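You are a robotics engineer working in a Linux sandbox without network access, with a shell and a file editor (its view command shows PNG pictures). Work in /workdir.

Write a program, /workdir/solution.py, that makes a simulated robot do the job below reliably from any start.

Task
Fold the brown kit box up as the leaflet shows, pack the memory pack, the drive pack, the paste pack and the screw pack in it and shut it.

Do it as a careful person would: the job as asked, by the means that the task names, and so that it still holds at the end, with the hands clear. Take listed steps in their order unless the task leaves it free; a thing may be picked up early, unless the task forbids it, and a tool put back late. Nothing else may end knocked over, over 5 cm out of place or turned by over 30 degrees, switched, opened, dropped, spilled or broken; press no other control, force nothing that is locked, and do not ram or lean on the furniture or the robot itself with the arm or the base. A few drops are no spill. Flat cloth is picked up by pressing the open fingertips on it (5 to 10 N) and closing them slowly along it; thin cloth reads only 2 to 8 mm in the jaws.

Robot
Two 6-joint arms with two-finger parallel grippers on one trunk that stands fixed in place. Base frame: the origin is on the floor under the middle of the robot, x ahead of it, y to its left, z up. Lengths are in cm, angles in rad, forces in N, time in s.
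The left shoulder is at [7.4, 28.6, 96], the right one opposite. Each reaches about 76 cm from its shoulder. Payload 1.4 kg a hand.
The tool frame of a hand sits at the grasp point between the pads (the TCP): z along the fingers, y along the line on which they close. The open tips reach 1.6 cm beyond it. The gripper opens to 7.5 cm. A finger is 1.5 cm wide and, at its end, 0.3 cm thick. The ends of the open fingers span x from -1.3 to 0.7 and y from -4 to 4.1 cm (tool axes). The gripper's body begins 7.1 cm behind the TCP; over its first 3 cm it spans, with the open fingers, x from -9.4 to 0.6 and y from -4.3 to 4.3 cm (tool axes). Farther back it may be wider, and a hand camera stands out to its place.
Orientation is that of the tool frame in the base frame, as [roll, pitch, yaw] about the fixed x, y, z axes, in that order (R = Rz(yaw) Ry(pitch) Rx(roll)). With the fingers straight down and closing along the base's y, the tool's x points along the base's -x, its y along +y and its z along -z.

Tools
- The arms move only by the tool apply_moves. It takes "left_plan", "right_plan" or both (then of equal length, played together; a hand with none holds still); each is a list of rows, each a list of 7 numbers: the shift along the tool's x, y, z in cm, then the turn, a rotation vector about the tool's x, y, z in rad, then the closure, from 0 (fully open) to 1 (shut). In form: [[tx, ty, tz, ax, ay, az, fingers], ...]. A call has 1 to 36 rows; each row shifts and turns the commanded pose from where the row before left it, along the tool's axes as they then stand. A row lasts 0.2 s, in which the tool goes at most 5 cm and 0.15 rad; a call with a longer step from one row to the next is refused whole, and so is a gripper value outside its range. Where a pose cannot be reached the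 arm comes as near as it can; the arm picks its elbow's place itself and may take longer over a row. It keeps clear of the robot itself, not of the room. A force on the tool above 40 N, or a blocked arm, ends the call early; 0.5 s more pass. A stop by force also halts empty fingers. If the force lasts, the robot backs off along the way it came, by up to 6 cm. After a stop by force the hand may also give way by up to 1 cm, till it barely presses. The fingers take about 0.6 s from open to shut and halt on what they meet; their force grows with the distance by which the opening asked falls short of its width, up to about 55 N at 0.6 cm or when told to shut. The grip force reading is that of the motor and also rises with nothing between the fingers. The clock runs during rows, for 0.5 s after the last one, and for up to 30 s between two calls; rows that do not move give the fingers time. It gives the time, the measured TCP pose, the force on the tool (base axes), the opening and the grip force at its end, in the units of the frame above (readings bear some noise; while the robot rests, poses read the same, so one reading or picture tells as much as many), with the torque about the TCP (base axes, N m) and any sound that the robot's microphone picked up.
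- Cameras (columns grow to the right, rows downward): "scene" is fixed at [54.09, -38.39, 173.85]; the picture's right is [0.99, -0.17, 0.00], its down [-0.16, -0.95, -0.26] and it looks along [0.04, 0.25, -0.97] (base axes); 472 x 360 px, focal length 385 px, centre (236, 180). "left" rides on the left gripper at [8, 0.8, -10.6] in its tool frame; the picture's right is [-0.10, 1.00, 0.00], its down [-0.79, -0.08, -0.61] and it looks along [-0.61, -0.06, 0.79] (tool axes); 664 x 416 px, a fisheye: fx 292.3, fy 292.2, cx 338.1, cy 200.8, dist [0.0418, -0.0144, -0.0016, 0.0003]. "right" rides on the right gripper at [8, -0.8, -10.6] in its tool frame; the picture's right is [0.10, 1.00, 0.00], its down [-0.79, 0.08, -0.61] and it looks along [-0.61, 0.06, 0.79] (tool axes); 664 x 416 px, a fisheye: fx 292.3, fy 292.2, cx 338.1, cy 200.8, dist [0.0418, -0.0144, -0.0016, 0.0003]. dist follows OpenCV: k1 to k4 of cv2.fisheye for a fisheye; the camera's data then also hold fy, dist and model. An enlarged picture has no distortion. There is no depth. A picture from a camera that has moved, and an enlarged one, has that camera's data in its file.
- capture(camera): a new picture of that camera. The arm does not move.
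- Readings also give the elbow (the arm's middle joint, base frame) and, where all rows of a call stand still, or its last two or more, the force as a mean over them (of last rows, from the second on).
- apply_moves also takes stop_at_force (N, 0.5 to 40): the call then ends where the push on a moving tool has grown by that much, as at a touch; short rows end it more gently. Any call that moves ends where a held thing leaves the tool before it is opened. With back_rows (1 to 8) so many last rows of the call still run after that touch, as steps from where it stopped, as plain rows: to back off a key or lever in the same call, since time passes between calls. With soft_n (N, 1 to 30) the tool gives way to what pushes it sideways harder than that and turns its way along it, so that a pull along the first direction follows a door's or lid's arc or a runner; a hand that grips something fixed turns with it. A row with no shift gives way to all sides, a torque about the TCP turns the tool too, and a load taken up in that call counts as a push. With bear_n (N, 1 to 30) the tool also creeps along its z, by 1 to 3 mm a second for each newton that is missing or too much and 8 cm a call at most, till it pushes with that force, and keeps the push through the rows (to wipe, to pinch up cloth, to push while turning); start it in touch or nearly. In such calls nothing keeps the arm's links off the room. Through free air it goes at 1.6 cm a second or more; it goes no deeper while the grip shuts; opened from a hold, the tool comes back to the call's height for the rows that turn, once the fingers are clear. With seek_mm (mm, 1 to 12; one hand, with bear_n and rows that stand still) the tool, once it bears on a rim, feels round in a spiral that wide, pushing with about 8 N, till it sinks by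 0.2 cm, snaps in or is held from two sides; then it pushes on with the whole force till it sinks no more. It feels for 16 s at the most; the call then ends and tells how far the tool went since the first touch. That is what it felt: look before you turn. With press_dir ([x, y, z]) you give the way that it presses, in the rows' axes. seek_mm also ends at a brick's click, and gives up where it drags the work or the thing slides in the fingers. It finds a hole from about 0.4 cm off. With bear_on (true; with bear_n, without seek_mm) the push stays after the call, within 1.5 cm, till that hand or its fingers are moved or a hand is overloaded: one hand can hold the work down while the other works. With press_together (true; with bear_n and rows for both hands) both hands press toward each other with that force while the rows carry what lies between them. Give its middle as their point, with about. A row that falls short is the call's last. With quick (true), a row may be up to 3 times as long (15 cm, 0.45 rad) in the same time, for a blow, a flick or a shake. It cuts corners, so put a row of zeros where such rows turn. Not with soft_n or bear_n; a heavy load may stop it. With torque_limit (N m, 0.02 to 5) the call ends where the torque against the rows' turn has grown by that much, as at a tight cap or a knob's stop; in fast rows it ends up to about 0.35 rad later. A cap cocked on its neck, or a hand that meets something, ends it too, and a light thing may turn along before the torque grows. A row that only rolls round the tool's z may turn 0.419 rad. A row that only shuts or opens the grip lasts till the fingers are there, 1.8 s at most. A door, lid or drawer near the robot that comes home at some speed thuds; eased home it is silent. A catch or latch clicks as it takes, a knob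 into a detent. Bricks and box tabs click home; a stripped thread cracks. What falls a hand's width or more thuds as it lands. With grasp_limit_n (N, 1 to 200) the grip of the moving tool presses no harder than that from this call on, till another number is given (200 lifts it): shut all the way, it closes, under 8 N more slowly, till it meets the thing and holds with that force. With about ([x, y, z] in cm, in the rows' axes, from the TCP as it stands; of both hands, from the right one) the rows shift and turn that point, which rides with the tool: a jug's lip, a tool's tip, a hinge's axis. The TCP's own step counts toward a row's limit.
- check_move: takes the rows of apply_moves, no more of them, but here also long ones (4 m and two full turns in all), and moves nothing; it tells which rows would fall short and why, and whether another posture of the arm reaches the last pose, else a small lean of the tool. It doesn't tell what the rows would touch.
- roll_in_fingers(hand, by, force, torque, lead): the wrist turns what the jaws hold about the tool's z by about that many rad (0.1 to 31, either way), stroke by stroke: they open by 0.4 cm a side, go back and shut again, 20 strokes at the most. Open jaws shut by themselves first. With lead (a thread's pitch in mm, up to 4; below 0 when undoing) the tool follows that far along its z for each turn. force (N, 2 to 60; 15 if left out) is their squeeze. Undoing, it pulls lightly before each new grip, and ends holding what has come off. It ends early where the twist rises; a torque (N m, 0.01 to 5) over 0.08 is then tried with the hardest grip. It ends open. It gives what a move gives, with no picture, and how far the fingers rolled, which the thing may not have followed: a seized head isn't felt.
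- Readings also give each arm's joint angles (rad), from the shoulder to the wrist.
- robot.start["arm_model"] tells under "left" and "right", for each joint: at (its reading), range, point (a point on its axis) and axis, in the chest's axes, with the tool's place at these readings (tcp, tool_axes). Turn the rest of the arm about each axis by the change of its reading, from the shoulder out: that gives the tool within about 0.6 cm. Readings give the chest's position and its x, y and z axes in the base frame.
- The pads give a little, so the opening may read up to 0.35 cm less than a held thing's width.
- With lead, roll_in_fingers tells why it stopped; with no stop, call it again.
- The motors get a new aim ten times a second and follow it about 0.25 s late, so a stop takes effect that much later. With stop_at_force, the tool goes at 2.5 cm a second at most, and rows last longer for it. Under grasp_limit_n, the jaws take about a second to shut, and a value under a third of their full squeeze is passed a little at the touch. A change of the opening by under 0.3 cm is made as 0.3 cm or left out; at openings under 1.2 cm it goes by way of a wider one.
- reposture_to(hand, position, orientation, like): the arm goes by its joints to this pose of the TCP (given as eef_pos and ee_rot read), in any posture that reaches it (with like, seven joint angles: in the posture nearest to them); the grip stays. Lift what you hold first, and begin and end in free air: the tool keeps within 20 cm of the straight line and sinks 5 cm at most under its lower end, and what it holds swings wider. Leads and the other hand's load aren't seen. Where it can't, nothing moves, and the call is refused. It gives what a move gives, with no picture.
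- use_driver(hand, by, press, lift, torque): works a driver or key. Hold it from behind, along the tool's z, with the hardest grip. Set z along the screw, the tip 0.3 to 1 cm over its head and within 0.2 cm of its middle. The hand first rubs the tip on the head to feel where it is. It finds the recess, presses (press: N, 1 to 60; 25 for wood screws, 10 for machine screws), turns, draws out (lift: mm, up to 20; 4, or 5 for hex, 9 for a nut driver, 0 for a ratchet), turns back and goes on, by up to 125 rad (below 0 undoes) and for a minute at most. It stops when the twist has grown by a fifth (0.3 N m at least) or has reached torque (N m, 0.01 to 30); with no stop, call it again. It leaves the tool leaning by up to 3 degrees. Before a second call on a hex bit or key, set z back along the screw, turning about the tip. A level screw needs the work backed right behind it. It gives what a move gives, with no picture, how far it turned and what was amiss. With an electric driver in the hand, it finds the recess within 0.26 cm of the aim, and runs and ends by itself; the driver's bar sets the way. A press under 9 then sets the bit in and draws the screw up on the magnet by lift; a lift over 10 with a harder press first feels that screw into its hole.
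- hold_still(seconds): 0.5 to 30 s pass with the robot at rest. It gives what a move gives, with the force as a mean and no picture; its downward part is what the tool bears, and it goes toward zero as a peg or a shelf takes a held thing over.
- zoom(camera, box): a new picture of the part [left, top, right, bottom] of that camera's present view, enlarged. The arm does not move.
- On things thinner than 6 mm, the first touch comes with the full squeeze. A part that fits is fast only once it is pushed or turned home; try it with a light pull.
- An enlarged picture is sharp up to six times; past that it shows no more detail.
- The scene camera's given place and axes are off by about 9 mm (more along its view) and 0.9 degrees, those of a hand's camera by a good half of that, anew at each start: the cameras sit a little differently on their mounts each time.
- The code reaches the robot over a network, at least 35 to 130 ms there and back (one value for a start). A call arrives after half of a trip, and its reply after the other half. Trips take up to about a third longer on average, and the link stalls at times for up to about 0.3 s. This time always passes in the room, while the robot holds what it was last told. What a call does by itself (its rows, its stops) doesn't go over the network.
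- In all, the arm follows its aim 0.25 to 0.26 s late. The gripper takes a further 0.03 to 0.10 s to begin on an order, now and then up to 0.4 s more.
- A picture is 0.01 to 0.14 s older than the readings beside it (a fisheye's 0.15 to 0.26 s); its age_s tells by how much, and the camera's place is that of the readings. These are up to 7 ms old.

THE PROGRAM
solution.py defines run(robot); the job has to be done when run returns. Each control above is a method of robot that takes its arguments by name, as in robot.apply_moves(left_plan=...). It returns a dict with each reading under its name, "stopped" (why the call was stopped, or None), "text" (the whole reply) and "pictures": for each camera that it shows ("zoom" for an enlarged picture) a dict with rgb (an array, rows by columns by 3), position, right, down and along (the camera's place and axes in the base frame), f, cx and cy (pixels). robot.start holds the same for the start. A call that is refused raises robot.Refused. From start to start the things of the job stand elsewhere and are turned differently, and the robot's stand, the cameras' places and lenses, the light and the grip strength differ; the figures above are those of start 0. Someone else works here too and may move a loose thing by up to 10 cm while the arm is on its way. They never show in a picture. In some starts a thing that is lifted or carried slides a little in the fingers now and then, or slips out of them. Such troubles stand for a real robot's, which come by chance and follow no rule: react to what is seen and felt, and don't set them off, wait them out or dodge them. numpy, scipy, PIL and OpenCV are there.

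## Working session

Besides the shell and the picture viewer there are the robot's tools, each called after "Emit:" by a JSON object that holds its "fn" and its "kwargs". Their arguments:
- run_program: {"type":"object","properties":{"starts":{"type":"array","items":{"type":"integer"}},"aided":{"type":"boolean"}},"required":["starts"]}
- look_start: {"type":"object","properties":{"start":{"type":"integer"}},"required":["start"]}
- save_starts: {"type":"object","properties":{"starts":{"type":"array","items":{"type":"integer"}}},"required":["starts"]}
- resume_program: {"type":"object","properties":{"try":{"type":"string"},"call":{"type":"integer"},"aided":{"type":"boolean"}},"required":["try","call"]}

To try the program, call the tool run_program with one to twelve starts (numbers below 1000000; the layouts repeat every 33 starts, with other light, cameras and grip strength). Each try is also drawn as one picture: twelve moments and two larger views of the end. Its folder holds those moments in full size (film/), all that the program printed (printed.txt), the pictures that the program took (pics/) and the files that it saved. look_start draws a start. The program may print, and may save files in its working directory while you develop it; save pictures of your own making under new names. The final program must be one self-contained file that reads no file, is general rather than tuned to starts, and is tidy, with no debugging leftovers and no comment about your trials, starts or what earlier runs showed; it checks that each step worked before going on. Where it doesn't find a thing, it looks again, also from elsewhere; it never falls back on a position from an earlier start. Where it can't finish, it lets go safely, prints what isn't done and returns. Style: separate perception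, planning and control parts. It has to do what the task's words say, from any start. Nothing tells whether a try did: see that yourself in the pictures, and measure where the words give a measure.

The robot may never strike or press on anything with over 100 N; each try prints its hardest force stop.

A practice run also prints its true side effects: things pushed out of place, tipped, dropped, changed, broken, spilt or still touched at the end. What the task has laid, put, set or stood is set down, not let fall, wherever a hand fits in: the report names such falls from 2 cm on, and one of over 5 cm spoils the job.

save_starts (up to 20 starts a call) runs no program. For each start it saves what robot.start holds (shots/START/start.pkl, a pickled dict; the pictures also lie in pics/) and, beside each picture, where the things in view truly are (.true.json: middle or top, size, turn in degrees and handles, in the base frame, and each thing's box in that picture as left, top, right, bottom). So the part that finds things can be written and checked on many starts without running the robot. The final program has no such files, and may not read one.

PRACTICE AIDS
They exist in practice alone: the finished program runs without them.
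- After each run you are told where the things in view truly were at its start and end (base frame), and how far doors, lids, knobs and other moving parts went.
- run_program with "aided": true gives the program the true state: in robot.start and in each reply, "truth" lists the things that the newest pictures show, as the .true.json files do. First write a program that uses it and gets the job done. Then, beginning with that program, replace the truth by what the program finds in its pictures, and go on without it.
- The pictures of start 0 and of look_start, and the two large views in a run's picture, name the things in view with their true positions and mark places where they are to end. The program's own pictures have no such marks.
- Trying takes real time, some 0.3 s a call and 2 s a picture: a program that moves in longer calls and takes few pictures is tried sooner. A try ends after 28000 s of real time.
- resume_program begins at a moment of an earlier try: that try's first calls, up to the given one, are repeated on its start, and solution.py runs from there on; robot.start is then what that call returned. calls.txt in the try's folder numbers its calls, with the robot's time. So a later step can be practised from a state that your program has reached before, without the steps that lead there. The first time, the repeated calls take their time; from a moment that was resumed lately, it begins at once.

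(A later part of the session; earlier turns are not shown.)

```bash
cd /workdir; cat src/45_strokes*
```

```text
# ======================================================================== planning: strokes on the box

Strokes = namedtuple("Strokes", "cost parts")
Strokes.__doc__ = "Many ways to do a step at once: their costs, and named lists of stops in the box frame."
Plan = namedtuple("Plan", "cost side parts hold pressed tip", defaults=(None, None, None))

CREASE_MOMENT, WORN_MOMENT = 1.2, 0.85
# Past this angle a side's ears meet the front and back walls, and each degree more takes this moment.
EARS_MEET, EARS_MOMENT = 134, 3.2
# The blank slides this far down the fingers that scoop it.
SCOOP_SLIDE = 0.4
WALL_MIDDLE = 0.34
REACH = {"side": 4.78, "wing": 3.89, "flap": 3.9, "front": 10.15, "lid": 15.19}
SPAN = {"side": 11.7, "wing": 10.0, "flap": 16.4, "front": 18.3, "lid": 17.5}
PLACES = {"side": (0, -2, 2, -4, 4), "wing": (0,), "flap": (0, -3, 3, -5, 5), "front": (0, -1.8, 1.8),
          "lid": (0, -3, 3)}
TURNS = np.array([(90, 0, roll) for roll in range(0, 360, 15)] + list(
    itertools.product((80, 68, 56, 45, 35), range(0, 360, 30), range(0, 360, 30))))


def finger_rings(finger):
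    """Corners of three sections through the shut fingers (0) or through one of the open ones (-1, 1)."""
    def across(thick):
        return finger * np.array([OPEN / 2, OPEN / 2 + thick]) if finger else (-thick, thick)

    return [[[x, y, z] for y in across(np.interp(z, BLADE_Z, BLADE_THICK))
             for x in (0.42, np.interp(z, BLADE_Z, BLADE_BACK))] for z in (TIP, 0.3, -1.0)]


FINGER_RINGS = np.array([finger_rings(finger) for finger in (0, 1, -1)])
FINGER_EDGES = np.array([[x, s * np.interp(z, BLADE_Z, BLADE_THICK), z] for z in np.arange(TIP, -3.6, -0.25)
                         for x in (0.42, np.interp(z, BLADE_Z, BLADE_BACK)) for s in (-1, 1)])


def kind(name):
    return name.rstrip("LR")


def overfold(rest):
    """How far a crease has to be bent to spring back to this angle."""
    return float(np.interp(rest, [0, 7, 25, 46, 92, 99], [10, 25, 53, 83, 163, 180]))


def section(x, z):
    return np.stack(np.broadcast_arrays(x, 0.0, z), -1)


class Stick:
    """The shut fingers, or one open finger's pad, at many turns and places along a crease, seen along it."""

    def __init__(self, frame, places):
        turned = pointing(*TURNS.T)
        along, finger, turn_index = (a.ravel() for a in np.meshgrid(places, (0, 1, -1), range(len(turned))))
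        self.frames = frame @ pose(np.outer(along, [0, 1, 0]))
        self.R = frame[:3, :3].T @ turned[turn_index]
        self.cost = 0.05 * np.abs(along) + 1 + turned[turn_index, 2, 2]
        self.width, self.corners = OPEN * np.abs(finger), FINGER_RINGS[finger, 0]
        self.friction = np.where(finger, 0.6, 0.35)
        rings = np.einsum("cij,crkj->crki", self.R, FINGER_RINGS[finger])
        rise = rings[:, 1:].reshape(len(along), -1, 3) - rotate(self.R, self.foremost([-1, 0, -0.3]))[:, None]
        self.ramp = np.arctan2(rise[..., 0], rise[..., 2]).min(1)
        pad = finger[:, None] * self.R[:, :, 1]
        self.keep((finger == 0) | ((pad[:, 0] > 0) & (np.abs(pad[:, 1]) < 0.52) & (pad[:, 2] < 0.02)))

    def keep(self, chosen):
        for name, value in vars(self).items():
            setattr(self, name, value[chosen])

    def foremost(self, direction):
        reach = self.corners @ (np.asarray(direction, float) @ self.R)[..., None]
        return self.corners[np.arange(len(reach)), reach[..., 0].argmax(1)]

    def against(self, reach, moment, angle, depth):
        """Pushes on a flap at this angle, with the tip `depth` past its edge."""
        a = rad(angle)
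        out, ahead = section(np.cos(a), np.sin(a)), section(-np.sin(a), np.cos(a))
        on_edge = a + self.ramp < np.pi / 2
        slope = np.where(on_edge, np.pi / 2 - self.ramp, a)
        place = CARD / 2 * (UP - ahead) + reach * out - depth[:, None] * section(np.cos(slope), np.sin(slope))
        push = moment / np.where(on_edge, reach, reach - depth)
        along = push / np.tan(np.clip(a + self.ramp + self.friction, 0.2, np.pi / 2))
        at = self.foremost(ahead - 0.3 * out if angle > 90 else [-1, 0, -0.3])
        return placed(self.frames, touch(self.R, at, place, self.width, np.outer(push, ahead) - np.outer(along, out)))


def hinge_frame(angles, name):
    """A crease's frame on the underside of the card."""
    return frames(angles)[PANELS[name].parent] @ pose(-CARD / 2 * UP) @ crease(name)


def astride(frame, places, tilts=(0, -10, 10, -20, 20, -30, 30)):
    """Makes stops for jaws that close across a crease; they lean in toward it, and tilt along it."""
    along, face, tilt = np.array(list(itertools.product(places, (1, -1), rad(tilts)))).T
    upright = rx(tilt) @ rz(face * np.pi / 2) @ rx(np.pi)
    moved = frame @ pose(np.outer(along, [0, 1, 0]))

    def stop(x, z, lean=0.0, push=(0, 0), width=OPEN, finger=1, out=0.0):
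        at = np.c_[-0.4 * np.sign(upright[:, 2, 0].round(3)), finger * face * (width / 2 + out), TIP + 0 * face]
        return placed(moved, touch(ry(-rad(lean)) @ upright, at, [x, 0, z], width, section(*push)))

    return 0.05 * np.abs(along) + (tilt / 0.4) ** 2, stop


def prise_strokes(name, angles, goal):
    """A finger stands on the table, bears with its pad on a flat panel's edge and takes it up by friction."""
    reach = REACH[kind(name)]
    lift = CREASE_MOMENT * SPAN[kind(name)] / reach
    grip = 2 + 1.8 * lift
    cost, stop = astride(hinge_frame(angles, name), PLACES[kind(name)])

    def arc(angle, force=1.0, out=0.0):
        c, s = np.cos(rad(angle)), np.sin(rad(angle))
        push = force * np.array([-grip * c - lift * s, lift * c - grip * s])
        return stop(reach * c + out, reach * s, np.interp(angle, [4.5, 25, 50], [-4.5, 15, 32]), push)

    return Strokes(cost, {
        "near": [stop(reach + 1, 1.3, -4.5), stop(reach + 0.9, 0.3, -4.5)],
        "touch": [stop(reach + 0.9, 0, -4.5, (0, -4))],
        "load": [stop(reach, 0, -4.5, (-grip - 0.8, -2.5)), stop(reach, 0, -4.5, (-grip, -1))],
        "prise": [arc(a) for a in (4, *np.linspace(10, goal, 4))],
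        "away": [arc(goal, 0), stop(reach + 1, reach * np.sin(rad(goal)))]})


def sweep_strokes(name, angles, goal, scoop):
    """The shut fingers get behind a panel's raised edge and sweep it round its crease.

    To scoop, they wait like a ramp under the panel, which the other hand then presses down on them.
    """
    start = (27 if PANELS[name].parent == "floor" else 23) if scoop else angles[name]
    reach = REACH[kind(name)]
    stick = Stick(hinge_frame(angles, name), PLACES[kind(name)])
    stick.keep(stick.ramp > (0.5 if scoop else -0.15 - rad(start) / 2))
    edge = spot(stick.frames, [reach * np.cos(rad(start)), 0, reach * np.sin(rad(start))])[:, 2]
    deepest = max(1.4, 0.7 + 0.12 * reach)
    depth = np.clip(edge - 0.4, 0.3, deepest + 0.3 * scoop)

    def back(way, by, up=0.0):
        return shifted(unloaded(way), rotate(stick.frames, [by, 0, 0]) + up * UP)

    def push(angle):
        moment = SPAN[kind(name)] * (WORN_MOMENT if angles[name] > 4 else np.interp(angle, [25, 70], [CREASE_MOMENT, WORN_MOMENT]))
        moment += (name in WALLS) * EARS_MOMENT * max(0, angle - EARS_MEET)
        most = np.interp(angle, [40, 70, 100, 130], [deepest + 0.3, deepest, deepest, 0.9 if name in WALLS else 1.2])
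        way = stick.against(reach, moment, angle, np.minimum(most, depth + (angle - start) / 60))
        lowest = (stick.corners @ way.pose[:, 2, :3, None]).min((1, 2)) + way.pose[:, 2, 3]
        return shifted(way, np.outer(np.maximum(0, 0.25 + 0.15 * scoop - lowest), UP))

    sweep = np.linspace(start, goal, int((goal - start) / 15) + 2)
    if name in WALLS and goal > EARS_MEET:
        sweep = np.r_[sweep[sweep < EARS_MEET - 5], EARS_MEET, goal]
    arc = [push(angle) for angle in sweep]
    first = arc[0]
    clear = np.ones(len(depth), bool)
    for way, a in zip(arc, rad(sweep)):
        idle = spot(inv(stick.frames) @ way.pose, way.at * [1, -1, 1])
        beyond = idle @ section(np.cos(a), np.sin(a))
        clear &= (way.width == 0) | (idle[:, 2] > 0.5) & (
            (idle @ section(-np.sin(a), np.cos(a)) > 0.6) | (beyond > reach + 0.5) | (beyond < 0))
    if scoop:
        arc = [shifted(way, rotate(stick.frames, [np.interp(a, [50, 90], [-SCOOP_SLIDE, 0]), 0, 0])) for way, a in zip(arc, sweep)]
        parts = {"under": [back(first, 4, 1), back(first, 0)], "over": arc}
    else:
        parts = {"near": [back(first, 1.1, 3), back(first, 1.1)], "over": arc}
    if goal > 120:
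        parts["away"] = [unloaded(arc[-2]), back(arc[-1], 0.5, reach)]
    else:
        parts["away"] = [back(arc[-1], 0.8 * reach), back(arc[-1], 0.8 * reach + 1, 3)]
    return Strokes(np.where(clear, stick.cost + 0.15 * norm(first.force), np.inf), parts)


def ear_strokes(name, angles, goal):
    """The shut fingers swing an ear round its upright crease. They touch it low and follow the side as it gives way."""
    side, rest = PANELS[name].parent, angles[name]
    up = np.sign((frames(angles)[side] @ crease(name))[2, 1])
    length = 6.06 if kind(name) == "ear" else 5.46
    turned = np.tile(pointing(*TURNS[TURNS[:, 0] > 40].T), (3, 1, 1))
    follows = np.repeat([0, 0.4, 0.8], len(turned) // 3)
    rows, heights = np.arange(len(turned)), {}

    def stop(angle, off=0.0, force=0.0, lift=0.0):
        leaning = angles[side] if off or angles["front"] > 75 else np.interp(angle, [50, 100, 150], [93, 83, 79])
        swung = frames({side: leaning})[side] @ crease(name) @ pose(R=ry(-rad(angle)))
        R = rz(-up * follows * rad(angle)) @ turned
        edges = apply(pose([length - 1.3, -up * 1.3, 0], swung[:3, :3].T @ R), FINGER_EDGES - [0, 0, TIP])
        on_ear = (edges[..., 0] < length + 0.1) & (edges[..., 1] * up < 2.2)
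        first = np.where(on_ear, edges[..., 2], -9).argmax(1)
        heights[angle] = edges[rows, first, 1] * up + 2.45
        place = apply(swung, edges[rows, first] * [1, 1, 0] - [0, 0, CARD / 2 + off]) + lift * UP
        return touch(R, FINGER_EDGES[first], place, 0, force * swung[:3, 2])

    back = np.linspace(goal, max(70, rest), 4)
    parts = {"near": [stop(rest, 1, lift=4.5), stop(rest, 1)],
             "over": [stop(a, force=1.3) for a in np.linspace(rest, goal, int((goal - rest) / 22) + 2)],
             "away": [stop(a) for a in back[1:]] + [stop(back[-1], 0.7), stop(back[-1], 0.7, lift=4.5)]}
    leverage = np.array([height * np.cos(rad(angle)) for angle, height in heights.items()])
    return Strokes(1 + turned[:, 2, 2] + leverage.max(0).clip(0) - 0.3 * leverage.min(0), parts)


def tuck_strokes(angles):
    """One finger pushes the inner wall up, over and down, while the other comes to back the front wall."""
    cost, stop = astride(hinge_frame(angles, "front"), (0, -1.5, 1.5))
    rest, bent, upright = rad(angles["front"]), rad(angles["top"] + angles["inner"]), rad(90)

    def push(front, over, force):
        a = front + over
        off = CARD / 2 + 0.3 * np.sin(over / 2)
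        x, z = 5.0 * np.cos(front) + 3.6 * np.cos(a), CARD / 2 + 5.0 * np.sin(front) + 3.6 * np.sin(a)
        return stop(x + off * np.sin(a), z - off * np.cos(a), -15, force * np.array([-np.sin(a), np.cos(a)]), 6.0, -1, 0.25)

    def squeeze(x, z, lean, force):
        return stop(x, z, lean, (0, -force), (0.15 - x) / np.cos(rad(lean)), -1)

    x, z = 5 * np.cos(rest) + 5.5 * np.cos(rest + bent), 5 * np.sin(rest) + 5.5 * np.sin(rest + bent)
    first = stop(x + 1.3, z - 1.8, -15, width=6.0, finger=-1, out=0.25)
    return Strokes(cost, {
        "near": [shifted(first, 3.5 * UP), first],
        "over": [push(a, bent, 2) for a in rad(np.array([70, 90])) if a > rest + 0.2]
        + [push(upright, a, 4.5) for a in rad(np.array([25, 50, 70])) if a > bent] + [squeeze(-4.0, 5.2, -15, 4)],
        "down": [squeeze(-4.0, 4.1, -13, 5), squeeze(-3.7, 2.9, -10, 5.5), squeeze(-3.3, 1.7, -6, 5.5),
                 squeeze(-2.9, CARD, 0, 7)],
        "home": [squeeze(-1.6, CARD, 0, 7)] + [stop(-WALL_MIDDLE, CARD, 0, (0, -7), width, 0)
                                               for width in ([0] * 4 + [1.15] * 10) * 2],
        "away": [stop(-WALL_MIDDLE, z, width=3.0, finger=0) for z in (0.5, 0.5, 0.5, 6.5)]})


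def seat_strokes(angles):
    """The fingertips press on the top of the front wall till its tabs click."""
    cost, stop = astride(hinge_frame(angles, "front"), (0, -2, 2))

    def top(z, force=0):
        return stop(-0.5, z, 0, (0, -force), 0.35, 0)

    return Strokes(cost, {"near": [top(6.8), top(5.5)], "home": [top(5.15, 5), top(5.15, 13), top(5.15, 13)],
                          "away": [top(5.15), top(6.8)]})


def wall_grips(angles, walls, tilts, height=2.8):
    """Costs and stops of grips from above on standing walls, given with the places along each."""
    costs, grips = [], []
    for name, places in walls.items():
        cost, stop = astride(hinge_frame(angles, name), places, tilts)
        costs.append(cost)
        grips.append(stop(4.2 * np.cos(rad(angles[name])), height, angles[name] - 90, width=2.8, finger=0))
    grips = Way(*(np.concatenate(part) for part in zip(*grips)))
    clear = card_margin(grips, standing(angles)) > 0.3
    return np.concatenate(costs)[clear], picked(grips, clear)


def backing_out(way, by):
    return shifted(way, -by * way.pose[..., :3, 2])


def tilt_strokes(angles, goal):
    """The jaws take a side wall and roll the box toward its back, so that the table folds the back wall up."""
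    cost, grips = wall_grips(angles, dict.fromkeys(("sideL", "sideR"), (-2, 0, 2)), np.arange(-45, 46, 10), 2.2)
    to, back = CREASES["back"]
    rolled = [placed(to @ pose(R=ry(rad(a))) @ back, grips._replace(width=0 * cost)) for a in np.linspace(0, goal, 7)]
    pressed = [way._replace(force=way.force - force * UP) for way, force in zip(rolled, (0, 0, 0, 1, 3, 5, 6))]
    clear = card_margin(grips, standing({**angles, "back": goal})) > 0.3
    return Strokes(np.where(clear, 1 + 0.1 * cost, np.inf), {
        "near": [backing_out(grips, 4.5), grips], "grip": rolled[:1], "roll": pressed, "drag": rolled[::-1],
        "open": [grips], "away": [backing_out(grips, 4.5)]})


def shut_strokes(angles, bend):
    """One finger takes the back wall upright and brings the lid down; the other bends the flap in behind the front wall."""
    cost, stop = astride(pose(R=rz(np.pi / 2)), (0, -2, 2, -4, 4))

    def way(angle):
        return np.array([np.cos(rad(angle)), np.sin(rad(angle))])

    def corner(back, lid):
        return [6.16, CARD / 2] + 4.79 * way(back) + 11.29 * way(back + lid)

    def on_lid(back, lid, force, width, lean=0.0, off=0.0):
        slope = max(back + lid, 90)
        tip = corner(back, lid) - np.interp(slope, [90, 130], [1.4, 2.3]) * way(slope) + (CARD / 2 + off) * way(slope - 90)
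        return stop(*tip, lean, force * way(back + lid + 90), width)

    def on_flap(lid, flap, down, off, press):
        behind = corner(88, lid) - 3.0 * way(88 + lid) + (CARD / 2 + off) * way(lid - 2)
        ahead = corner(88, lid) + down * way(88 + lid + flap) + CARD / 2 * way(lid + flap - 2)
        x, z = behind - ahead
        force = press * way(178 + lid) + 0.22 * (flap - rest + 14) / down * way(178 + lid + flap)
        return stop(*ahead, np.degrees(np.arctan2(z, x)), force, np.hypot(x, z), -1)

    back, lid, rest = angles["back"], angles["lid"], min(angles["flap"], 90)
    first = on_lid(back, lid, 0, OPEN, off=1.0)
    rise = zip(np.linspace(back, 90, 4), np.linspace(lid, max(lid, 32), 4))
    return Strokes(cost, {
        "near": [shifted(first, 7 * UP), first],
        "over": [on_lid(b, l, 0.8, 7.0) for b, l in rise] + [on_lid(90, 50, 1, 6.5), on_lid(90, 60, 1.2, 6.3)]
        + [on_flap(l, f, 3.1, 0.4, 0) for l, f in zip((63, 64, 65, 66), np.linspace(rest, bend, 4))]
        + [on_flap(69, bend, 3.0, 0, 1.5), on_flap(73, bend, 2.5, 0, 1.5), on_flap(78, 104, 1.9, 0, 1.5)],
        "in": [on_lid(90, 78, 2, 4.5, 22), on_lid(90, 80, 2.5, 5.2, 15), on_lid(90, 85, 3, 5.2, 12)],
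        "away": [on_lid(90, 85, 0, 5.2, 12, off=4)]})


def level_strokes(angles):
    """The shut fingers press the lid, whose flap is in, down till it lies level."""
    turned = pointing(*TURNS[TURNS[:, 0] > 50].T)
    R, along = np.tile(turned, (3, 1, 1)), np.repeat([0, -3, 3], len(turned))

    def on_lid(slope, force=0.0, off=0.0):
        lid = frames({"back": angles["back"], "lid": slope - angles["back"]})["lid"]
        return touch(R, fingertip(R), apply(lid, np.outer(along, [1, 0, 0]) + [0, 20.6, -CARD / 2 - off]), 0, force * lid[:3, 2])

    start = angles["back"] + angles["lid"]
    return Strokes(1 + R[:, 2, 2] + 0.1 * np.abs(along), {
        "near": [on_lid(start, off=3), on_lid(start, off=0.8)],
        "over": [on_lid(slope, 3) for slope in np.linspace(start, 181, 3)] + [on_lid(181, 4)],
        "away": [on_lid(180), on_lid(180, off=3)]})


# ======================================================================== planning: which hand does what

HOLD_SPOTS = {"floor": list(itertools.product((-6, -3, 0, 3, 6), (-3.5, 0, 3.5), [CARD])),
              "lid": list(itertools.product((-7, -3.5, 0, 3.5, 7), (13.5, 16, 19), [CARD])),
              "top": [(u, -5.85, 5.1) for u in (-8.4, -6.5, -4.5, 4.5, 6.5, 8.4)]}


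def fingertip(R):
    """The corner of the shut fingers' end that comes down first."""
    return np.array([0.4, 0.25, TIP]) * np.where([True, True, False], -np.tanh(8 * R[..., 2, :]), 1)


def thinned(order, count):
    """The first few of a ranking, and ever fewer of the rest."""
    return order[np.unique(np.geomspace(1, len(order), count).round().astype(int)) - 1] if len(order) > count else order


def likeness(poses, others):
    """How many of the other poses each one is like."""
    return sum(np.maximum(0, 1 - far / 12 - angle / 0.7) for far, angle in (gap(poses, other) for other in others))


def reachable(side, poses):
    q, stretch = inverse(side, poses)
    return np.minimum(joint_slack(q) + 0.03, stretch) > 0


def tipped(angles):
    """Pressing the raised lid flat tips the floor up; its weight opens the crease a little."""
    return {**angles, "tipped": 1, "lid": angles["lid"] - 4}


class Holds:
    """The ways in which the shut fingers can press a panel on the table while the card takes these shapes."""

    def __init__(self, room, panel, shapes):
        self.room, self.panel = room, panel
        self.spots = np.array(HOLD_SPOTS[panel])
        R = np.tile(pointing(*TURNS[TURNS[:, 0] > 40].T), (len(self.spots), 1, 1))
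        which = np.repeat(np.arange(len(self.spots)), len(R) // len(self.spots))
        ways = touch(R, fingertip(R), self.spots[which], 0, -UP)
        level, card = self.spots[0, 2], np.vstack([standing(shape) for shape in shapes])
        card = cKDTree(card[card[:, 2] > level + 0.25])
        free = card.query(apply(ways.pose, on_hand(HAND_BALLS, 0)), distance_upper_bound=5)[0] - HAND_BALLS[:, 4]
        clear = (free.min(1) > 0.4) & (apply(ways.pose, on_hand(HAND_CORNERS, 0))[..., 2].min(1) > level + 0.3)
        self.all, self.all_spots = picked(ways, clear), which[clear]

    def presses(self, ways):
        """How hard a hold at each spot has to press to keep the blank from sliding, turning or tipping."""
        if self.panel == "top":
            return np.full(len(self.spots), 12.0)
        points, forces = spot(ways.pose, ways.at), ways.force
        twist = np.cross(points - self.spots[:, None], forces)[..., 2]
        need = (np.hypot(norm(forces[:, :2]), twist / 10) / 0.45 + np.maximum(forces[:, 2], 0.8 * forces[:, 2])).max(1)
        for axis, sign in itertools.product((0, 1), (1, -1)):
            edge = (sign * PANELS[self.panel].outline[:, axis]).min()
            tipping = (forces[:, 2] * (sign * points[:, axis] - edge) - sign * forces[:, axis] * points[:, 2]).max()
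            need = np.maximum(need, 1.3 * (tipping - 8) / (sign * self.spots[:, axis] - edge))
        return np.maximum(need, 8 if forces.any() else 4)

    def within_reach(self, arm, box):
        """Makes a function that gives this arm's best holds, with their costs, beside the other arm's strokes."""
        found = np.flatnonzero(reachable(arm.side, box @ self.all.pose))
        ways = placed(box, picked(self.all, found))
        ease = slack(arm, ways._replace(force=8 * ways.force))
        cost = 1 + ways.pose[:, 2, 2] + 4 * np.maximum(0, 0.3 - ease)
        if self.panel == "top":
            cost += 0.35 * (np.abs(self.spots[self.all_spots[found], 0]) - 4.5)
        best = thinned(np.flatnonzero(ease > 0.07)[np.argsort(cost[ease > 0.07])], 900)
        ways, cost, spots = picked(ways, best), cost[best], self.all_spots[found[best]]
        q = arm.joints_for(ways.pose)
        most, own = np.minimum(22, 1 / strain(arm.side, q, ways)), balls(arm, q, ways.width)

        def beside(rival, strokes):
            press = self.presses(strokes)[spots]
            able = np.flatnonzero(press < most)
            distance = apart(own[able], rival, KEY_BALLS)
            total = cost[able] + press[able] / 10 + 0.3 * np.maximum(0, 3 - distance)
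            return [(total[k], picked(ways, able[k])._replace(force=-press[able[k]] * UP))
                    for k in np.flatnonzero(distance > 0.5)[np.argsort(total[distance > 0.5])][:3]]

        return beside

    def safe(self, arm, hold, rival):
        return (slack(arm, hold) > 0.07 and self.room.margin(arm, arm.joints_for(hold.pose), 0.0) > 1
                and apart(stop_balls(arm, hold), rival).min() > 0)

    def pressing(self, box, hold):
        """The stops on which the hand comes down on the panel."""
        level = spot(inv(box) @ hold.pose, hold.at)
        moved = frames(self.room.angles)["lid" if self.panel == "lid" else "floor"]
        raised = rotate(box, spot(moved, level - CARD / 2 * UP) - level)
        return [shifted(unloaded(hold), raised + 2.5 * UP), shifted(unloaded(hold), raised), unloaded(hold), hold]


class Step:
    """A step's strokes, and the ways in which the other hand could hold the blank down meanwhile."""

    def __init__(self, room, strokes, moving, swing, held="floor", tip_first=False):
        self.room = room
        self.pressed = tipped(room.angles) if held == "lid" else room.angles
        self.names = [name for name, part in strokes.parts.items() for _ in part]
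        ways = stacked([way for part in strokes.parts.values() for way in part])
        clear = apply(ways.pose, on_hand(HAND_CORNERS, ways.width))[..., 2].min((1, 2)) > 0.3
        clear &= np.isfinite(strokes.cost)
        self.ways, self.cost = picked(ways, clear), strokes.cost[clear]
        self.keys = np.linspace(0, len(self.names) - 1, 4).round().astype(int)
        self.still, self.checked = standing(self.pressed, skip=family(moving)), {}
        self.holds = held and Holds(room, held, [{**self.pressed, **change} for change in [{}, *swing]])
        self.tips = tip_first and Holds(room, "lid", [tipped(room.angles)])

    def shunning(self, tried):
        """Makes the strokes dearer that begin like those already tried."""
        self.cost = self.cost + likeness(self.ways.pose[:, 0], tried)
        return self

    def fits(self, i):
        if i not in self.checked:
            self.checked[i] = card_margin(picked(self.ways, i), self.still).min() > 0.25
        return self.checked[i]

    def workers(self, arm, box):
        """Numbers and costs of some strokes that this arm can do."""
        found = np.flatnonzero(reachable(arm.side, box @ self.ways.pose[:, self.keys]).all(1))
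        least = slack(arm, placed(box, picked(self.ways, np.ix_(found, self.keys)))).min(1)
        cost = self.cost[found] + 6 * np.maximum(0, 0.25 - least)
        best = thinned(np.flatnonzero(least > 0.07)[np.argsort(cost[least > 0.07])], 60)
        good = slack(arm, placed(box, picked(self.ways, found[best]))).min(1) > 0.07
        return list(zip(found[best[good]], cost[best[good]]))

    def options(self, arm, helper, box):
        """Costs of this arm's strokes, each with the holds that suit it best."""
        strokes = self.workers(arm, box)
        if not (self.holds and strokes):
            return [(cost, arm, i, None) for i, cost in strokes]
        beside = self.holds.within_reach(helper, box)
        return [(cost + more, arm, i, hold) for i, cost in strokes for more, hold in beside(
            stop_balls(arm, placed(box, picked(self.ways, (i, self.keys))))[:, 1], picked(self.ways, i))]

    def tipping(self, helper, box, rival):
        """The stops on which the helper tips the floor up while the other hand comes under it."""
        for _, hold in self.tips.within_reach(helper, box)(rival, unloaded(picked(self.ways, 0))):
            if self.tips.safe(helper, hold, rival):
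                return self.tips.pressing(box, hold)
        return None

    def plan(self, rig, box):
        """The best way to do the step with the box at this pose, or None."""
        options = [option for side in SIDES for option in self.options(rig[side], rig[OTHER[side]], box)]
        for cost, arm, i, hold in sorted(options, key=lambda option: option[0]):
            own, helper = placed(box, picked(self.ways, i)), rig[OTHER[arm.side]]
            if not self.fits(i) or self.room.margin(arm, arm.joints_for(own.pose), own.width).min() < 0.6:
                continue
            rival = stop_balls(arm, own)
            if hold and not self.holds.safe(helper, hold, rival):
                continue
            tip = self.tips and self.tipping(helper, box, rival[:2])
            if tip is None:
                continue
            parts = {name: [] for name in self.names}
            for k, name in enumerate(self.names):
                parts[name].append(picked(own, k))
            return Plan(cost, arm.side, parts, hold and self.holds.pressing(box, hold), self.pressed, tip)
        return None

    def cost_at(self, rig, box):
        plan = self.plan(rig, box)
        return plan.cost if plan else np.inf


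def prise_step(room, name, goal):
    return Step(room, prise_strokes(name, room.angles, goal), name, [{name: goal}])


def sweep_step(room, name, goal):
    held = "lid" if PANELS[name].parent == "lid" else "floor"
    angles = tipped(room.angles) if held == "lid" else room.angles
    scoop = name != "lid" and angles[name] < 12
    swing = [{name: a} for a in np.linspace(angles[name], goal, 4)]
    return Step(room, sweep_strokes(name, angles, goal, scoop), name, swing, held, scoop and held == "floor")


def ear_step(room, name, goal):
    return Step(room, ear_strokes(name, room.angles, goal), name, [{name: a} for a in (45, 90, 130, goal)])


def tuck_step(room):
    swing = [{"front": 90, "top": min(a, 90), "inner": max(0, a - 90)} for a in (0, 45, 90, 135)]
    return Step(room, tuck_strokes(room.angles), "front", swing)


def seat_step(room):
    return Step(room, seat_strokes(room.angles), "front", [], None)


def tilt_step(room, goal):
    return Step(room, tilt_strokes(room.angles, goal), "floor", [], None)


def level_step(room):
    return Step(room, level_strokes(room.angles), "back", [], None)


def shut_step(room, bend):
    swing = [{"back": 90, "lid": a} for a in (25, 40, 52, 63)] + [{"back": 87, "lid": 78, "flap": 104}]
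    return Step(room, shut_strokes(room.angles, bend), "back", swing, "top")
```

```bash
cd /workdir; cat src/47* src/48* src/49*
```

```text
# ======================================================================== planning: moving the box

DRAG_SPOTS = {"floor": [(0, 0), (-5, 0), (5, 0), (0, -4), (0, 4), (-6.5, -4), (6.5, -4), (-6.5, 4), (6.5, 4)],
              "front": [(-7, -8.6), (0, -8.6), (7, -8.6)], "inner": [(-6.5, -14), (0, -14), (6.5, -14)],
              "back": [(-7, 8.6), (0, 8.6), (7, 8.6)], "lid": [(-6.5, 14), (6.5, 14), (0, 15), (-6.5, 20), (6.5, 20)]}
DRAG_PRESS = 9.0
STATIONS = np.array([pose([x, y, TABLE], rz(rad(yaw))) for x in range(26, 49, 2) for y in range(-4, 29, 2) for yaw in range(-112, 36, 7)])
STRAYS = [(0.7, 0.7, 0.03), (-0.7, 0.7, -0.03), (0.7, -0.7, -0.03), (-0.7, -0.7, 0.03)]


def course(start, target, step=4.0):
    """Poses of the box on its way."""
    far, angle = gap(start, target)
    shares = np.linspace(0, 1, int(max(far, 27 * angle) / step) + 3)
    return pose(start[:3, 3] + np.outer(shares, target[:3, 3] - start[:3, 3]),
                rz(heading(start) + shares * wrap(heading(target) - heading(start))))


def usable(room, arm, ways, cost, groups, most):
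    """Of each group of ways, the best few that the arm can follow without touching anything."""
    found = np.flatnonzero(reachable(arm.side, ways.pose).all(1))
    least = slack(arm, picked(ways, found)).min(1)
    found, cost = found[least > 0.07], (cost[found] + 4 * np.maximum(0, 0.3 - least))[least > 0.07]
    chosen = np.concatenate([np.zeros(0, int)] + [
        thinned(np.flatnonzero(groups[found] == g)[np.argsort(cost[groups[found] == g])], most) for g in set(groups[found])])
    if len(chosen):
        own = picked(ways, found[chosen])
        chosen = chosen[room.margin(arm, arm.joints_for(own.pose), own.width).min(1) > 0.6]
    return found[chosen], cost[chosen]


def drag_plan(rig, room, target):
    """Fingertips press on the flat blank and slide it: one to shift it, two far apart to turn it as well."""
    flat = [name for name in DRAG_SPOTS if frames(room.angles)[name][2, 2] > np.cos(rad(4))]
    spots = np.array([[*at, CARD] for name in flat for at in DRAG_SPOTS[name]])
    boxes, turned = course(room.box, target), pointing(*TURNS[TURNS[:, 0] > 50].T)
    which = np.repeat(np.arange(len(spots)), len(turned))
    R = np.tile(turned, (len(spots), 1, 1))[:, None]
    places = np.swapaxes(apply(boxes, spots), 0, 1)[which]
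    ways = touch(R, fingertip(R), places, 0, DRAG_PRESS * (0.45 * unit(np.gradient(places, axis=1)) - UP))
    card = standing(room.angles)
    clear = np.ones(len(R), bool)
    for k in (0, -1) if len(card) else ():
        centres = apply(inv(boxes[k]) @ ways.pose[:, k], on_hand(HAND_BALLS, 0))
        clear &= (cKDTree(card).query(centres, distance_upper_bound=5)[0] - HAND_BALLS[:, 4]).min(1) > 0.6
    ways, which = picked(ways, clear), which[clear]
    best = {side: usable(room, rig[side], ways, 1 + ways.pose[:, 0, 2, 2], which, 12) for side in SIDES}
    options = []
    if gap(room.box, target)[1] < rad(4):
        options = [(cost + 0.1 * norm(spots[which[i]]), {side: i}) for side in SIDES for i, cost in zip(*best[side])]
    elif len(best["left"][0]) and len(best["right"][0]):
        (left, left_cost), (right, right_cost) = best["left"], best["right"]
        keys = [0, len(boxes) // 2, -1]
        own = {side: stop_balls(rig[side], picked(ways, np.ix_(best[side][0], keys)))[:, :, 1] for side in SIDES}
        for n, (i, cost) in enumerate(zip(left, left_cost)):
            between = norm(spots[which[right]] - spots[which[i]])
            guard = np.min([apart(own["right"][:, k], own["left"][n, k]) for k in range(3)], 0)
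            total = cost + right_cost + 30 / np.maximum(between, 1) + 0.3 * np.maximum(0, 4 - guard)
            options += [(total[k], {"left": i, "right": right[k]}) for k in np.flatnonzero((between > 15) & (guard > 1))]
    if not options:
        return None
    hands = {}
    for side, i in min(options, key=lambda option: option[0])[1].items():
        path = [picked(ways, (i, k)) for k in range(len(boxes))]
        first, last = unloaded(path[0]), unloaded(path[-1])
        hands[side] = {"near": [shifted(first, 1.5 * UP)], "press": [first, first._replace(force=-DRAG_PRESS * UP)],
                       "drag": path, "away": [last._replace(force=-DRAG_PRESS * UP), last, shifted(last, 1.5 * UP)]}
    return hands


def lead_plan(rig, room, target):
    """The jaws take a standing side wall from above and lead the box."""
    walls = {name: (0, -2, 2) for name in WALLS if room.angles[name] > 70}
    (cost, grips), boxes = wall_grips(room.angles, walls, np.arange(-30, 31, 10)), course(room.box, target)
    ways = stacked([placed(box, grips) for box in boxes])
    options = [(total, side, i) for side in SIDES for i, total in zip(*usable(room, rig[side], ways, cost, 0 * cost, 30))]
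    if not options:
        return None
    _, side, i = min(options)
    path = [picked(ways, (i, k)) for k in range(len(boxes))]
    shut = [way._replace(width=0.0) for way in path]
    return {side: {"near": [shifted(path[0], 3.5 * UP), path[0]], "grip": shut[:1], "drag": shut,
                   "open": path[-1:], "away": [shifted(path[-1], 3.5 * UP)]}}


def remoteness(A, B):
    far, angle = gap(A, B)
    return far + 15 * angle


def move_plan(rig, room, target):
    """The pose that the box can reach on its way to the target, and named lists of stops for each hand; or None."""
    def clear(start, goal):
        return room.footing(course(start, goal, 1.5)).min() > min(0.4, room.footing(room.box) - 0.3)

    shift, spin = pose(target[:3, 3], room.box[:3, :3]), pose(room.box[:3, 3], target[:3, :3])
    aside = [pose([x, y, 0]) @ room.box for x, y in itertools.product((-8, -4, 0, 4, 8), repeat=2)]
    detours = STATIONS[room.footing(STATIONS) > 1.5]
    detours = detours[thinned(np.argsort(remoteness(detours, target) + 0.7 * remoteness(detours, room.box)), 40)]
    goals = [target, blend(room.box, target, 0.6), shift, spin, blend(room.box, target, 0.35), blend(room.box, shift, 0.5),
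             *sorted(aside, key=lambda T: remoteness(T, target))[:12], *detours]
    walled = max(room.angles["sideL"], room.angles["sideR"]) > 70
    for direct, goal in itertools.product((True, False), goals):
        if remoteness(room.box, goal) > (0 if goal is target else 3) and clear(room.box, goal) and clear(goal, target) == direct:
            for plan in (lead_plan, drag_plan) if walled else (drag_plan,):
                hands = plan(rig, room, goal)
                if hands:
                    return goal, hands
    return None


def find_station(room, rate, usual, good, shunned=()):
    """A pose near the usual one at which a step costs little even if the box ends a little off it; and that cost."""
    boxes = STATIONS[room.footing(STATIONS) > 1.0]
    ranks = remoteness(boxes, usual) + 0.2 * remoteness(boxes, room.box) + 3 * np.maximum(0, 2.5 - room.footing(boxes))
    best, untried = (np.inf, None), np.all([ranks < np.inf] + [remoteness(boxes, box) > 3.5 for box in shunned], 0)
    for count in range(250):
        if best[0] <= good or count > 45 and best[1] is not None or not untried.any():
            break
        box = boxes[np.where(untried, ranks, np.inf).argmin()]
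        cost = rate(box)
        untried &= remoteness(boxes, box) > (2.5 if cost < good + 1.5 else 4.5)
        if cost < best[0] - 0.1:
            nearby = [rate(pose([x, y, 0]) @ box @ pose(R=rz(a))) for x, y, a in STRAYS]
            best = min(best, (np.minimum(nearby, cost + 2).mean(), box), key=lambda option: option[0])
    return best


# ======================================================================== planning: the packs

# Where each pack's middle goes in the box and how it is turned, in the order of packing. They keep clear of wings and flap.
LAYOUT = {"screw": (2.85, -2.1, 90), "paste": (6.4, 0.2, 90), "drive": (-1.3, 3.2, 0), "memory": (-3.55, -1.6, 0)}
GRIP_DEPTH, PICK_HEIGHT, CARRY_HEIGHT = 1.05, 3.5, 6.5
Carry = namedtuple("Carry", "cost side grip target")
Carry.__doc__ = "A hand, its stop in the pack's frame, and the pack's berth in the box's frame."


def berth(name):
    u, v, yaw = LAYOUT[name]
    return pose([u, v, CARD + PACKS[name][2] / 2], rz(rad(yaw)))


def lies_well(name, room):
    """Whether a pack in the box leaves room for wings, flap, back wall and the packs still waiting, and lies on no other."""
    points = apply(room.packed[name], block_points(PACKS[name]))

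    def overlap(other, T):
        return -block_distance(np.abs(apply(inv(T), points)[:, :2]) - PACKS[other][:2] / 2).min()

    earlier = itertools.takewhile(name.__ne__, room.packed)
    return ((np.abs(points[:, :2] - [0, 0.3]) < [8.55, 5.6]).all() and all(overlap(other, berth(other)) < 0.25 for other in room.packs)
            and all(overlap(other, room.packed[other]) < 0.6 for other in earlier))


def pack_grips(name):
    """Costs and stops of grips across a pack, in its own frame."""
    length, width, height = PACKS[name]
    along, face, tilt, lean = np.array(list(itertools.product(
        np.linspace(-1, 1, 7) * (length / 2 - 1.0), (0, np.pi), rad(np.arange(-48, 49, 8)), rad([0, -5, 5])))).T
    R = rx(lean) @ ry(tilt) @ rz(face) @ rx(np.pi)
    tips = section(along + 0.5 * np.sin(-tilt), height / 2 - GRIP_DEPTH)
    return 0.25 * np.abs(along) + (tilt / 0.6) ** 2 + 5 * np.abs(lean), touch(R, [0, 0, TIP], tips, width + 0.5)


def grip_costs(arm, grips, poses, lift):
    """What it costs the arm to come down with each grip on a pack at each pose; infinite where it cannot."""
    found = np.nonzero(reachable(arm.side, poses[:, None] @ grips.pose))
    ways = placed(poses[found[0]], picked(grips, found[1]))
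    least = np.minimum(slack(arm, ways), slack(arm, shifted(ways, lift * UP)))
    cost = np.full((len(poses), len(grips.width)), np.inf)
    cost[found] = np.where(least > 0.05, 4 * np.maximum(0, 0.25 - least), np.inf)
    return cost


def hovering(room, name, grip):
    """The stop above a pack from which the hand looks at it once more."""
    return shifted(placed(room.pack_pose(name), grip._replace(width=OPEN if name in room.packs else grip.width + 1)), PICK_HEIGHT * UP)


class Packing:
    """The grips with which one pack can be laid in its berth, beside the packs that go in before it."""

    def __init__(self, rig, room, name, tried=()):
        self.rig, self.room, self.name = rig, room, name
        cost, grips = pack_grips(name)
        cost = cost + 0.6 * likeness(grips.pose, tried)
        self.berths = berth(name) @ pose(R=rz(np.array([0, np.pi])))
        others = {**{other: berth(other) for other in itertools.takewhile(name.__ne__, LAYOUT)}, **room.packed}
        around = np.vstack([standing(room.angles)] + [apply(T, block_points(PACKS[other], 0.6))
                                                      for other, T in others.items() if other != name])
        left = np.array([card_margin(placed(T, grips), around) for T in self.berths])
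        cost = cost + np.where(left > -0.15, 3 * np.maximum(0, 0.25 - left), np.inf)
        able = np.isfinite(cost).any(0)
        self.cost, self.grips = cost[:, able], picked(grips, able)

    def costs(self, side, sources, box):
        """Costs by the pack's pose, the way round that it is laid, and the grip."""
        arm = self.rig[side]
        drops = self.cost + grip_costs(arm, self.grips, box @ self.berths, CARRY_HEIGHT)
        able, picks = np.isfinite(drops).any(0), np.full((len(sources), len(self.grips.width)), np.inf)
        picks[:, able] = grip_costs(arm, picked(self.grips, able), sources, PICK_HEIGHT)
        return picks[:, None] + drops

    def rough_costs(self, sources):
        return np.min([self.costs(side, sources, self.room.box).min((1, 2), initial=np.inf) for side in SIDES], 0)

    def plan(self, box):
        """The best carry into the box at this pose that touches nothing on the way down; it may cost infinitely much."""
        room, source = self.room, self.room.pack_pose(self.name)
        costs = np.array([self.costs(side, source[None], box)[0] for side in SIDES])
        card = apply(box, np.vstack([standing(room.angles)] + [apply(T, block_points(PACKS[other], 0.6))
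                                                               for other, T in room.packed.items() if other != self.name]))
        best, least = Carry(np.inf, None, None, None), np.array([0.8, 2.2]) * (self.name in room.packs)
        for index in thinned(np.argsort(costs, None)[:np.isfinite(costs).sum()], 80):
            hand, way_round, i = np.unravel_index(index, costs.shape)
            if costs.flat[index] >= best.cost:
                break
            arm, grip, target = self.rig[SIDES[hand]], picked(self.grips, i), self.berths[way_round]
            q = arm.joints_for(np.array([source, box @ target]) @ grip.pose)
            clear = card_margin(stacked([placed(source, grip), hovering(room, self.name, grip)]), card).min()
            cost = costs.flat[index] + 2 * max(0, least[1] - clear)
            if cost < best.cost and clear > least[0] and room.margin(arm, q, grip.width + 1).min() > 0:
                best = Carry(cost, arm.side, grip, target)
        return best


def tray_grips(room):
    """Costs and stops of grips on the tray's rim that keep clear of the packs, in the tray's frame."""
    costs, grips = [], []
    for wall, yaw in enumerate(rad([0, 90, 180, 270])):
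        cost, stop = astride(pose(R=rz(yaw)), (0, -4.5, 4.5) if wall % 2 else (0, -7, 7, -12, 12), np.arange(-45, 46, 9))
        costs.append(0.3 * cost)
        grips.append(stop(TRAY[wall % 2] / 2 - 0.15, TRAY_FLOOR, width=2.2, finger=0))
    grips = Way(*(np.concatenate(part) for part in zip(*grips)))
    around = [apply(inv(room.tray) @ T, block_points(PACKS[name], 0.6)) for name, T in room.packs.items()]
    clear = card_margin(grips, np.vstack([TRAY_RIM] + around)) > 0.25
    return np.concatenate(costs)[clear], picked(grips, clear)


def tray_plan(rig, room, target):
    """The jaws take the tray's rim and slide it to the target. Gives named lists of stops for a hand, or None."""
    trays, (cost, grips), card = course(room.tray, target), tray_grips(room), room.card()[::2]
    ways = stacked([placed(T, grips) for T in trays])
    options = [(total, side, i) for side in SIDES for i, total in zip(*usable(room, rig[side], ways, cost, 0 * cost, 30))]
    for _, side, i in sorted(options):
        path = [picked(ways, (i, k)) for k in range(len(trays))]
        ends = stacked([shifted(path[k], PICK_HEIGHT * UP) for k in (0, -1)])
        if card_margin(picked(ways, i), card).min() > 1.5 and slack(rig[side], ends).min() > 0.03:
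            return {side: {"near": [picked(ends, 0), shifted(path[0], 1.2 * UP)], "touch": [path[0]._replace(force=-2.5 * UP)],
                           "grip": [path[0]._replace(width=0.0)], "drag": [way._replace(width=0.0) for way in path],
                           "open": path[-1:], "away": [picked(ends, 1)]}}
    return None


def tray_footing(room, trays, box):
    """How far the tray at each pose keeps from the box at this pose, from other things and from the table's edge."""
    rim = apply(trays, TRAY_RIM[TRAY_RIM[:, 2] > 1][::2])
    card = apply(inv(trays) @ box, card_points(room.angles)[::3])
    return np.min([on_grid(room.free, rim).min(-1), on_grid(room.inland, rim).min(-1) + 1,
                   block_distance(np.abs(card[..., :2]) - TRAY[:2] / 2).min(-1) - 0.5], 0)


def tray_places(room):
    steps = np.array(list(itertools.product(np.arange(-27, 13, 3), np.arange(-21, 22, 3), rad(np.arange(-60, 61, 15)))))
    trays = pose(room.tray[:3, 3] + steps * [1, 1, 0], room.tray[:3, :3] @ rz(steps[:, 2]))
    return trays[tray_footing(room, trays, room.box) > 1.5]


def slidable(room, trays):
    """Some of these ranked poses to which the tray's way is free."""
    least = min(0.5, tray_footing(room, room.tray, room.box) - 0.3)
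    return [T for T in trays[thinned(np.arange(len(trays)), 60)] if tray_footing(room, course(room.tray, T, 2), room.box).min() > least]


def places_aside(room, box):
    """Poses of the tray that leave room for the box at this pose, the nearest first."""
    trays = tray_places(room)
    trays = trays[tray_footing(room, trays, box) > 3]
    return slidable(room, trays[np.argsort(remoteness(trays, room.tray))])


def places_at_hand(rig, room):
    """Poses of the tray, those first from which its packs go into the box most easily."""
    trays = tray_places(room)
    cost = 0.1 * remoteness(trays, room.tray)
    for rank, name in enumerate(name for name in LAYOUT if name in room.on_tray()):
        sources = trays @ inv(room.tray) @ room.packs[name]
        cost += np.minimum(Packing(rig, room, name).rough_costs(sources), 6 if rank else np.inf)
        trays, cost = (part[np.argsort(cost)[:min(300, np.isfinite(cost).sum())]] for part in (trays, cost))
    return slidable(room, trays) if (remoteness(trays[:1], room.tray) > 2).all() else []


# ======================================================================== planning: what comes next

Task = namedtuple("Task", "title step result station good dwell", defaults=(8,))
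Task.__doc__ = "A step to plan, the folds it should leave, the usual pose of the box for it, and a cost that is good enough."


def station(x, y, yaw):
    return pose([x, y, TABLE], rz(rad(yaw)))


SIDE_STATION, EAR_STATION, FRONT_STATION = station(42, 6, -42), station(40, 6, 5), station(40, 6, -7)
WING_STATION, FLAP_STATION, LID_STATION = station(30, 10, -70), station(31, 3, -14), station(40, 4, -42)


def sweep_task(name, goal, rest, place, good):
    return Task(f"fold {name} to {goal:.0f}", lambda room: sweep_step(room, name, goal), {name: rest}, place, good)


def lid_tasks(angles):
    """A first crease in the lid lets the hands get under the other panels."""
    if angles["lid"] < 5:
        return [Task("lift the lid", lambda room: prise_step(room, "lid", 47), {"lid": 9}, SIDE_STATION, 2.0, 0)]
    return [sweep_task("lid", 66, 17, SIDE_STATION, 2.0)._replace(dwell=0)] if angles["lid"] < 12 else []


def side_task(name, angles):
    """A side is bent far over to make it stand; its ears give way backward. With its ears in, it is only pushed up."""
    ears = [ear for ear in family(name)[1:] if angles[ear] < 20]
    task = sweep_task(name, 147 if len(ears) == 2 else 104, 86, EAR_STATION, 2.0)
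    return task._replace(result={**task.result, **dict.fromkeys(ears, -15)})


def ear_task(name, goal, title):
    return Task(title, lambda room: ear_step(room, name, goal), {name: 88}, EAR_STATION, 3.3, 6)


def wall_tasks(angles, tries):
    """Sides up, ears in, front wall up, over and down."""
    def below(names, least):
        return [name for name in names if angles[name] < least]

    if below(WALLS, 12):
        return lid_tasks(angles) or [sweep_task(name, 88, 38, SIDE_STATION, 2.8)._replace(dwell=0) for name in below(WALLS, 12)]
    if angles["front"] < 12:
        if below(WALLS, 72) or below(WALLS, 80) and len(below(EARS, 20)) == 4:
            return [side_task(name, angles) for name in below(WALLS, 80)]
        ears = [name for name in EARS if angles[name] < 78 - 3 * tries["fold " + name]]
        if ears:
            return [ear_task(name, 150, "fold " + name) for name in ears]
    low = [sweep_task(name, 97, 87, FRONT_STATION, 2.0)._replace(dwell=2) for name in below(WALLS, 84)]
    low = [task for task in low if tries[task.title] < 3]
    if low:
        return low
    if angles["front"] < 30:
        return angles["front"] < 12 and lid_tasks(angles) or [sweep_task("front", 88, 47, FRONT_STATION, 2.0)]
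    return [Task("tuck the inner wall in", tuck_step, TUCKED, FRONT_STATION, 1.8, 0)]


def heel_tasks(angles, tries, least):
    """Back ears that stick out would jam the back wall."""
    titles = {name: f"fold {name} farther" for name in HEELS if angles[name] < least}
    return [ear_task(name, 152 + 4 * tries[title], title) for name, title in titles.items() if tries[title] < 3]


def cover_tasks(angles, tries):
    """Wings and flap in, back wall up."""
    tasks = [sweep_task(name, 166, 95, WING_STATION, 2.5) for name in WINGS if angles[name] < 86]
    tasks = [task for task in tasks if tries[task.title] < 3 or angles[next(iter(task.result))] < 80]
    if not tasks and angles["flap"] < 50:
        tasks = [sweep_task("flap", 112, 64, FLAP_STATION, 3.0)]
    if tasks and angles["back"] < 12:
        return lid_tasks(angles) or tasks
    title = "crease the back wall"
    if angles["back"] > 22 - 3 * tries[title]:
        return []
    return heel_tasks(angles, tries, 84) or [
        Task(title, lambda room: tilt_step(room, 65), {"back": 30}, LID_STATION, 2.0, 6)]


def flap_in(angles):
    _, v, z = spot(frames(angles)["flap"], [0, 26.14, 0])
    return v > -6.2 and z < 4.8


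def shut_tasks(angles, tries):
    """Lid down with its flap behind the front wall, then level."""
    if not flap_in(angles):
        step = partial(shut_step, bend=min(108 + 3 * tries["shut the lid"], 117))
        return angles["back"] < 36 and heel_tasks(angles, tries, 76) or [Task("shut the lid", step, SHUT, LID_STATION, 3.2, 0)]
    task = Task("press the lid level", level_step, {"lid": 180 - angles["back"], "flap": 90}, LID_STATION, 3.0, 5)
    return [task] if tries[task.title] < 1 or angles["back"] + angles["lid"] < 178 - tries[task.title] else []


SEAT_TASK = Task("press the front wall home", seat_step, TUCKED, FRONT_STATION, 2.0, 0)
```

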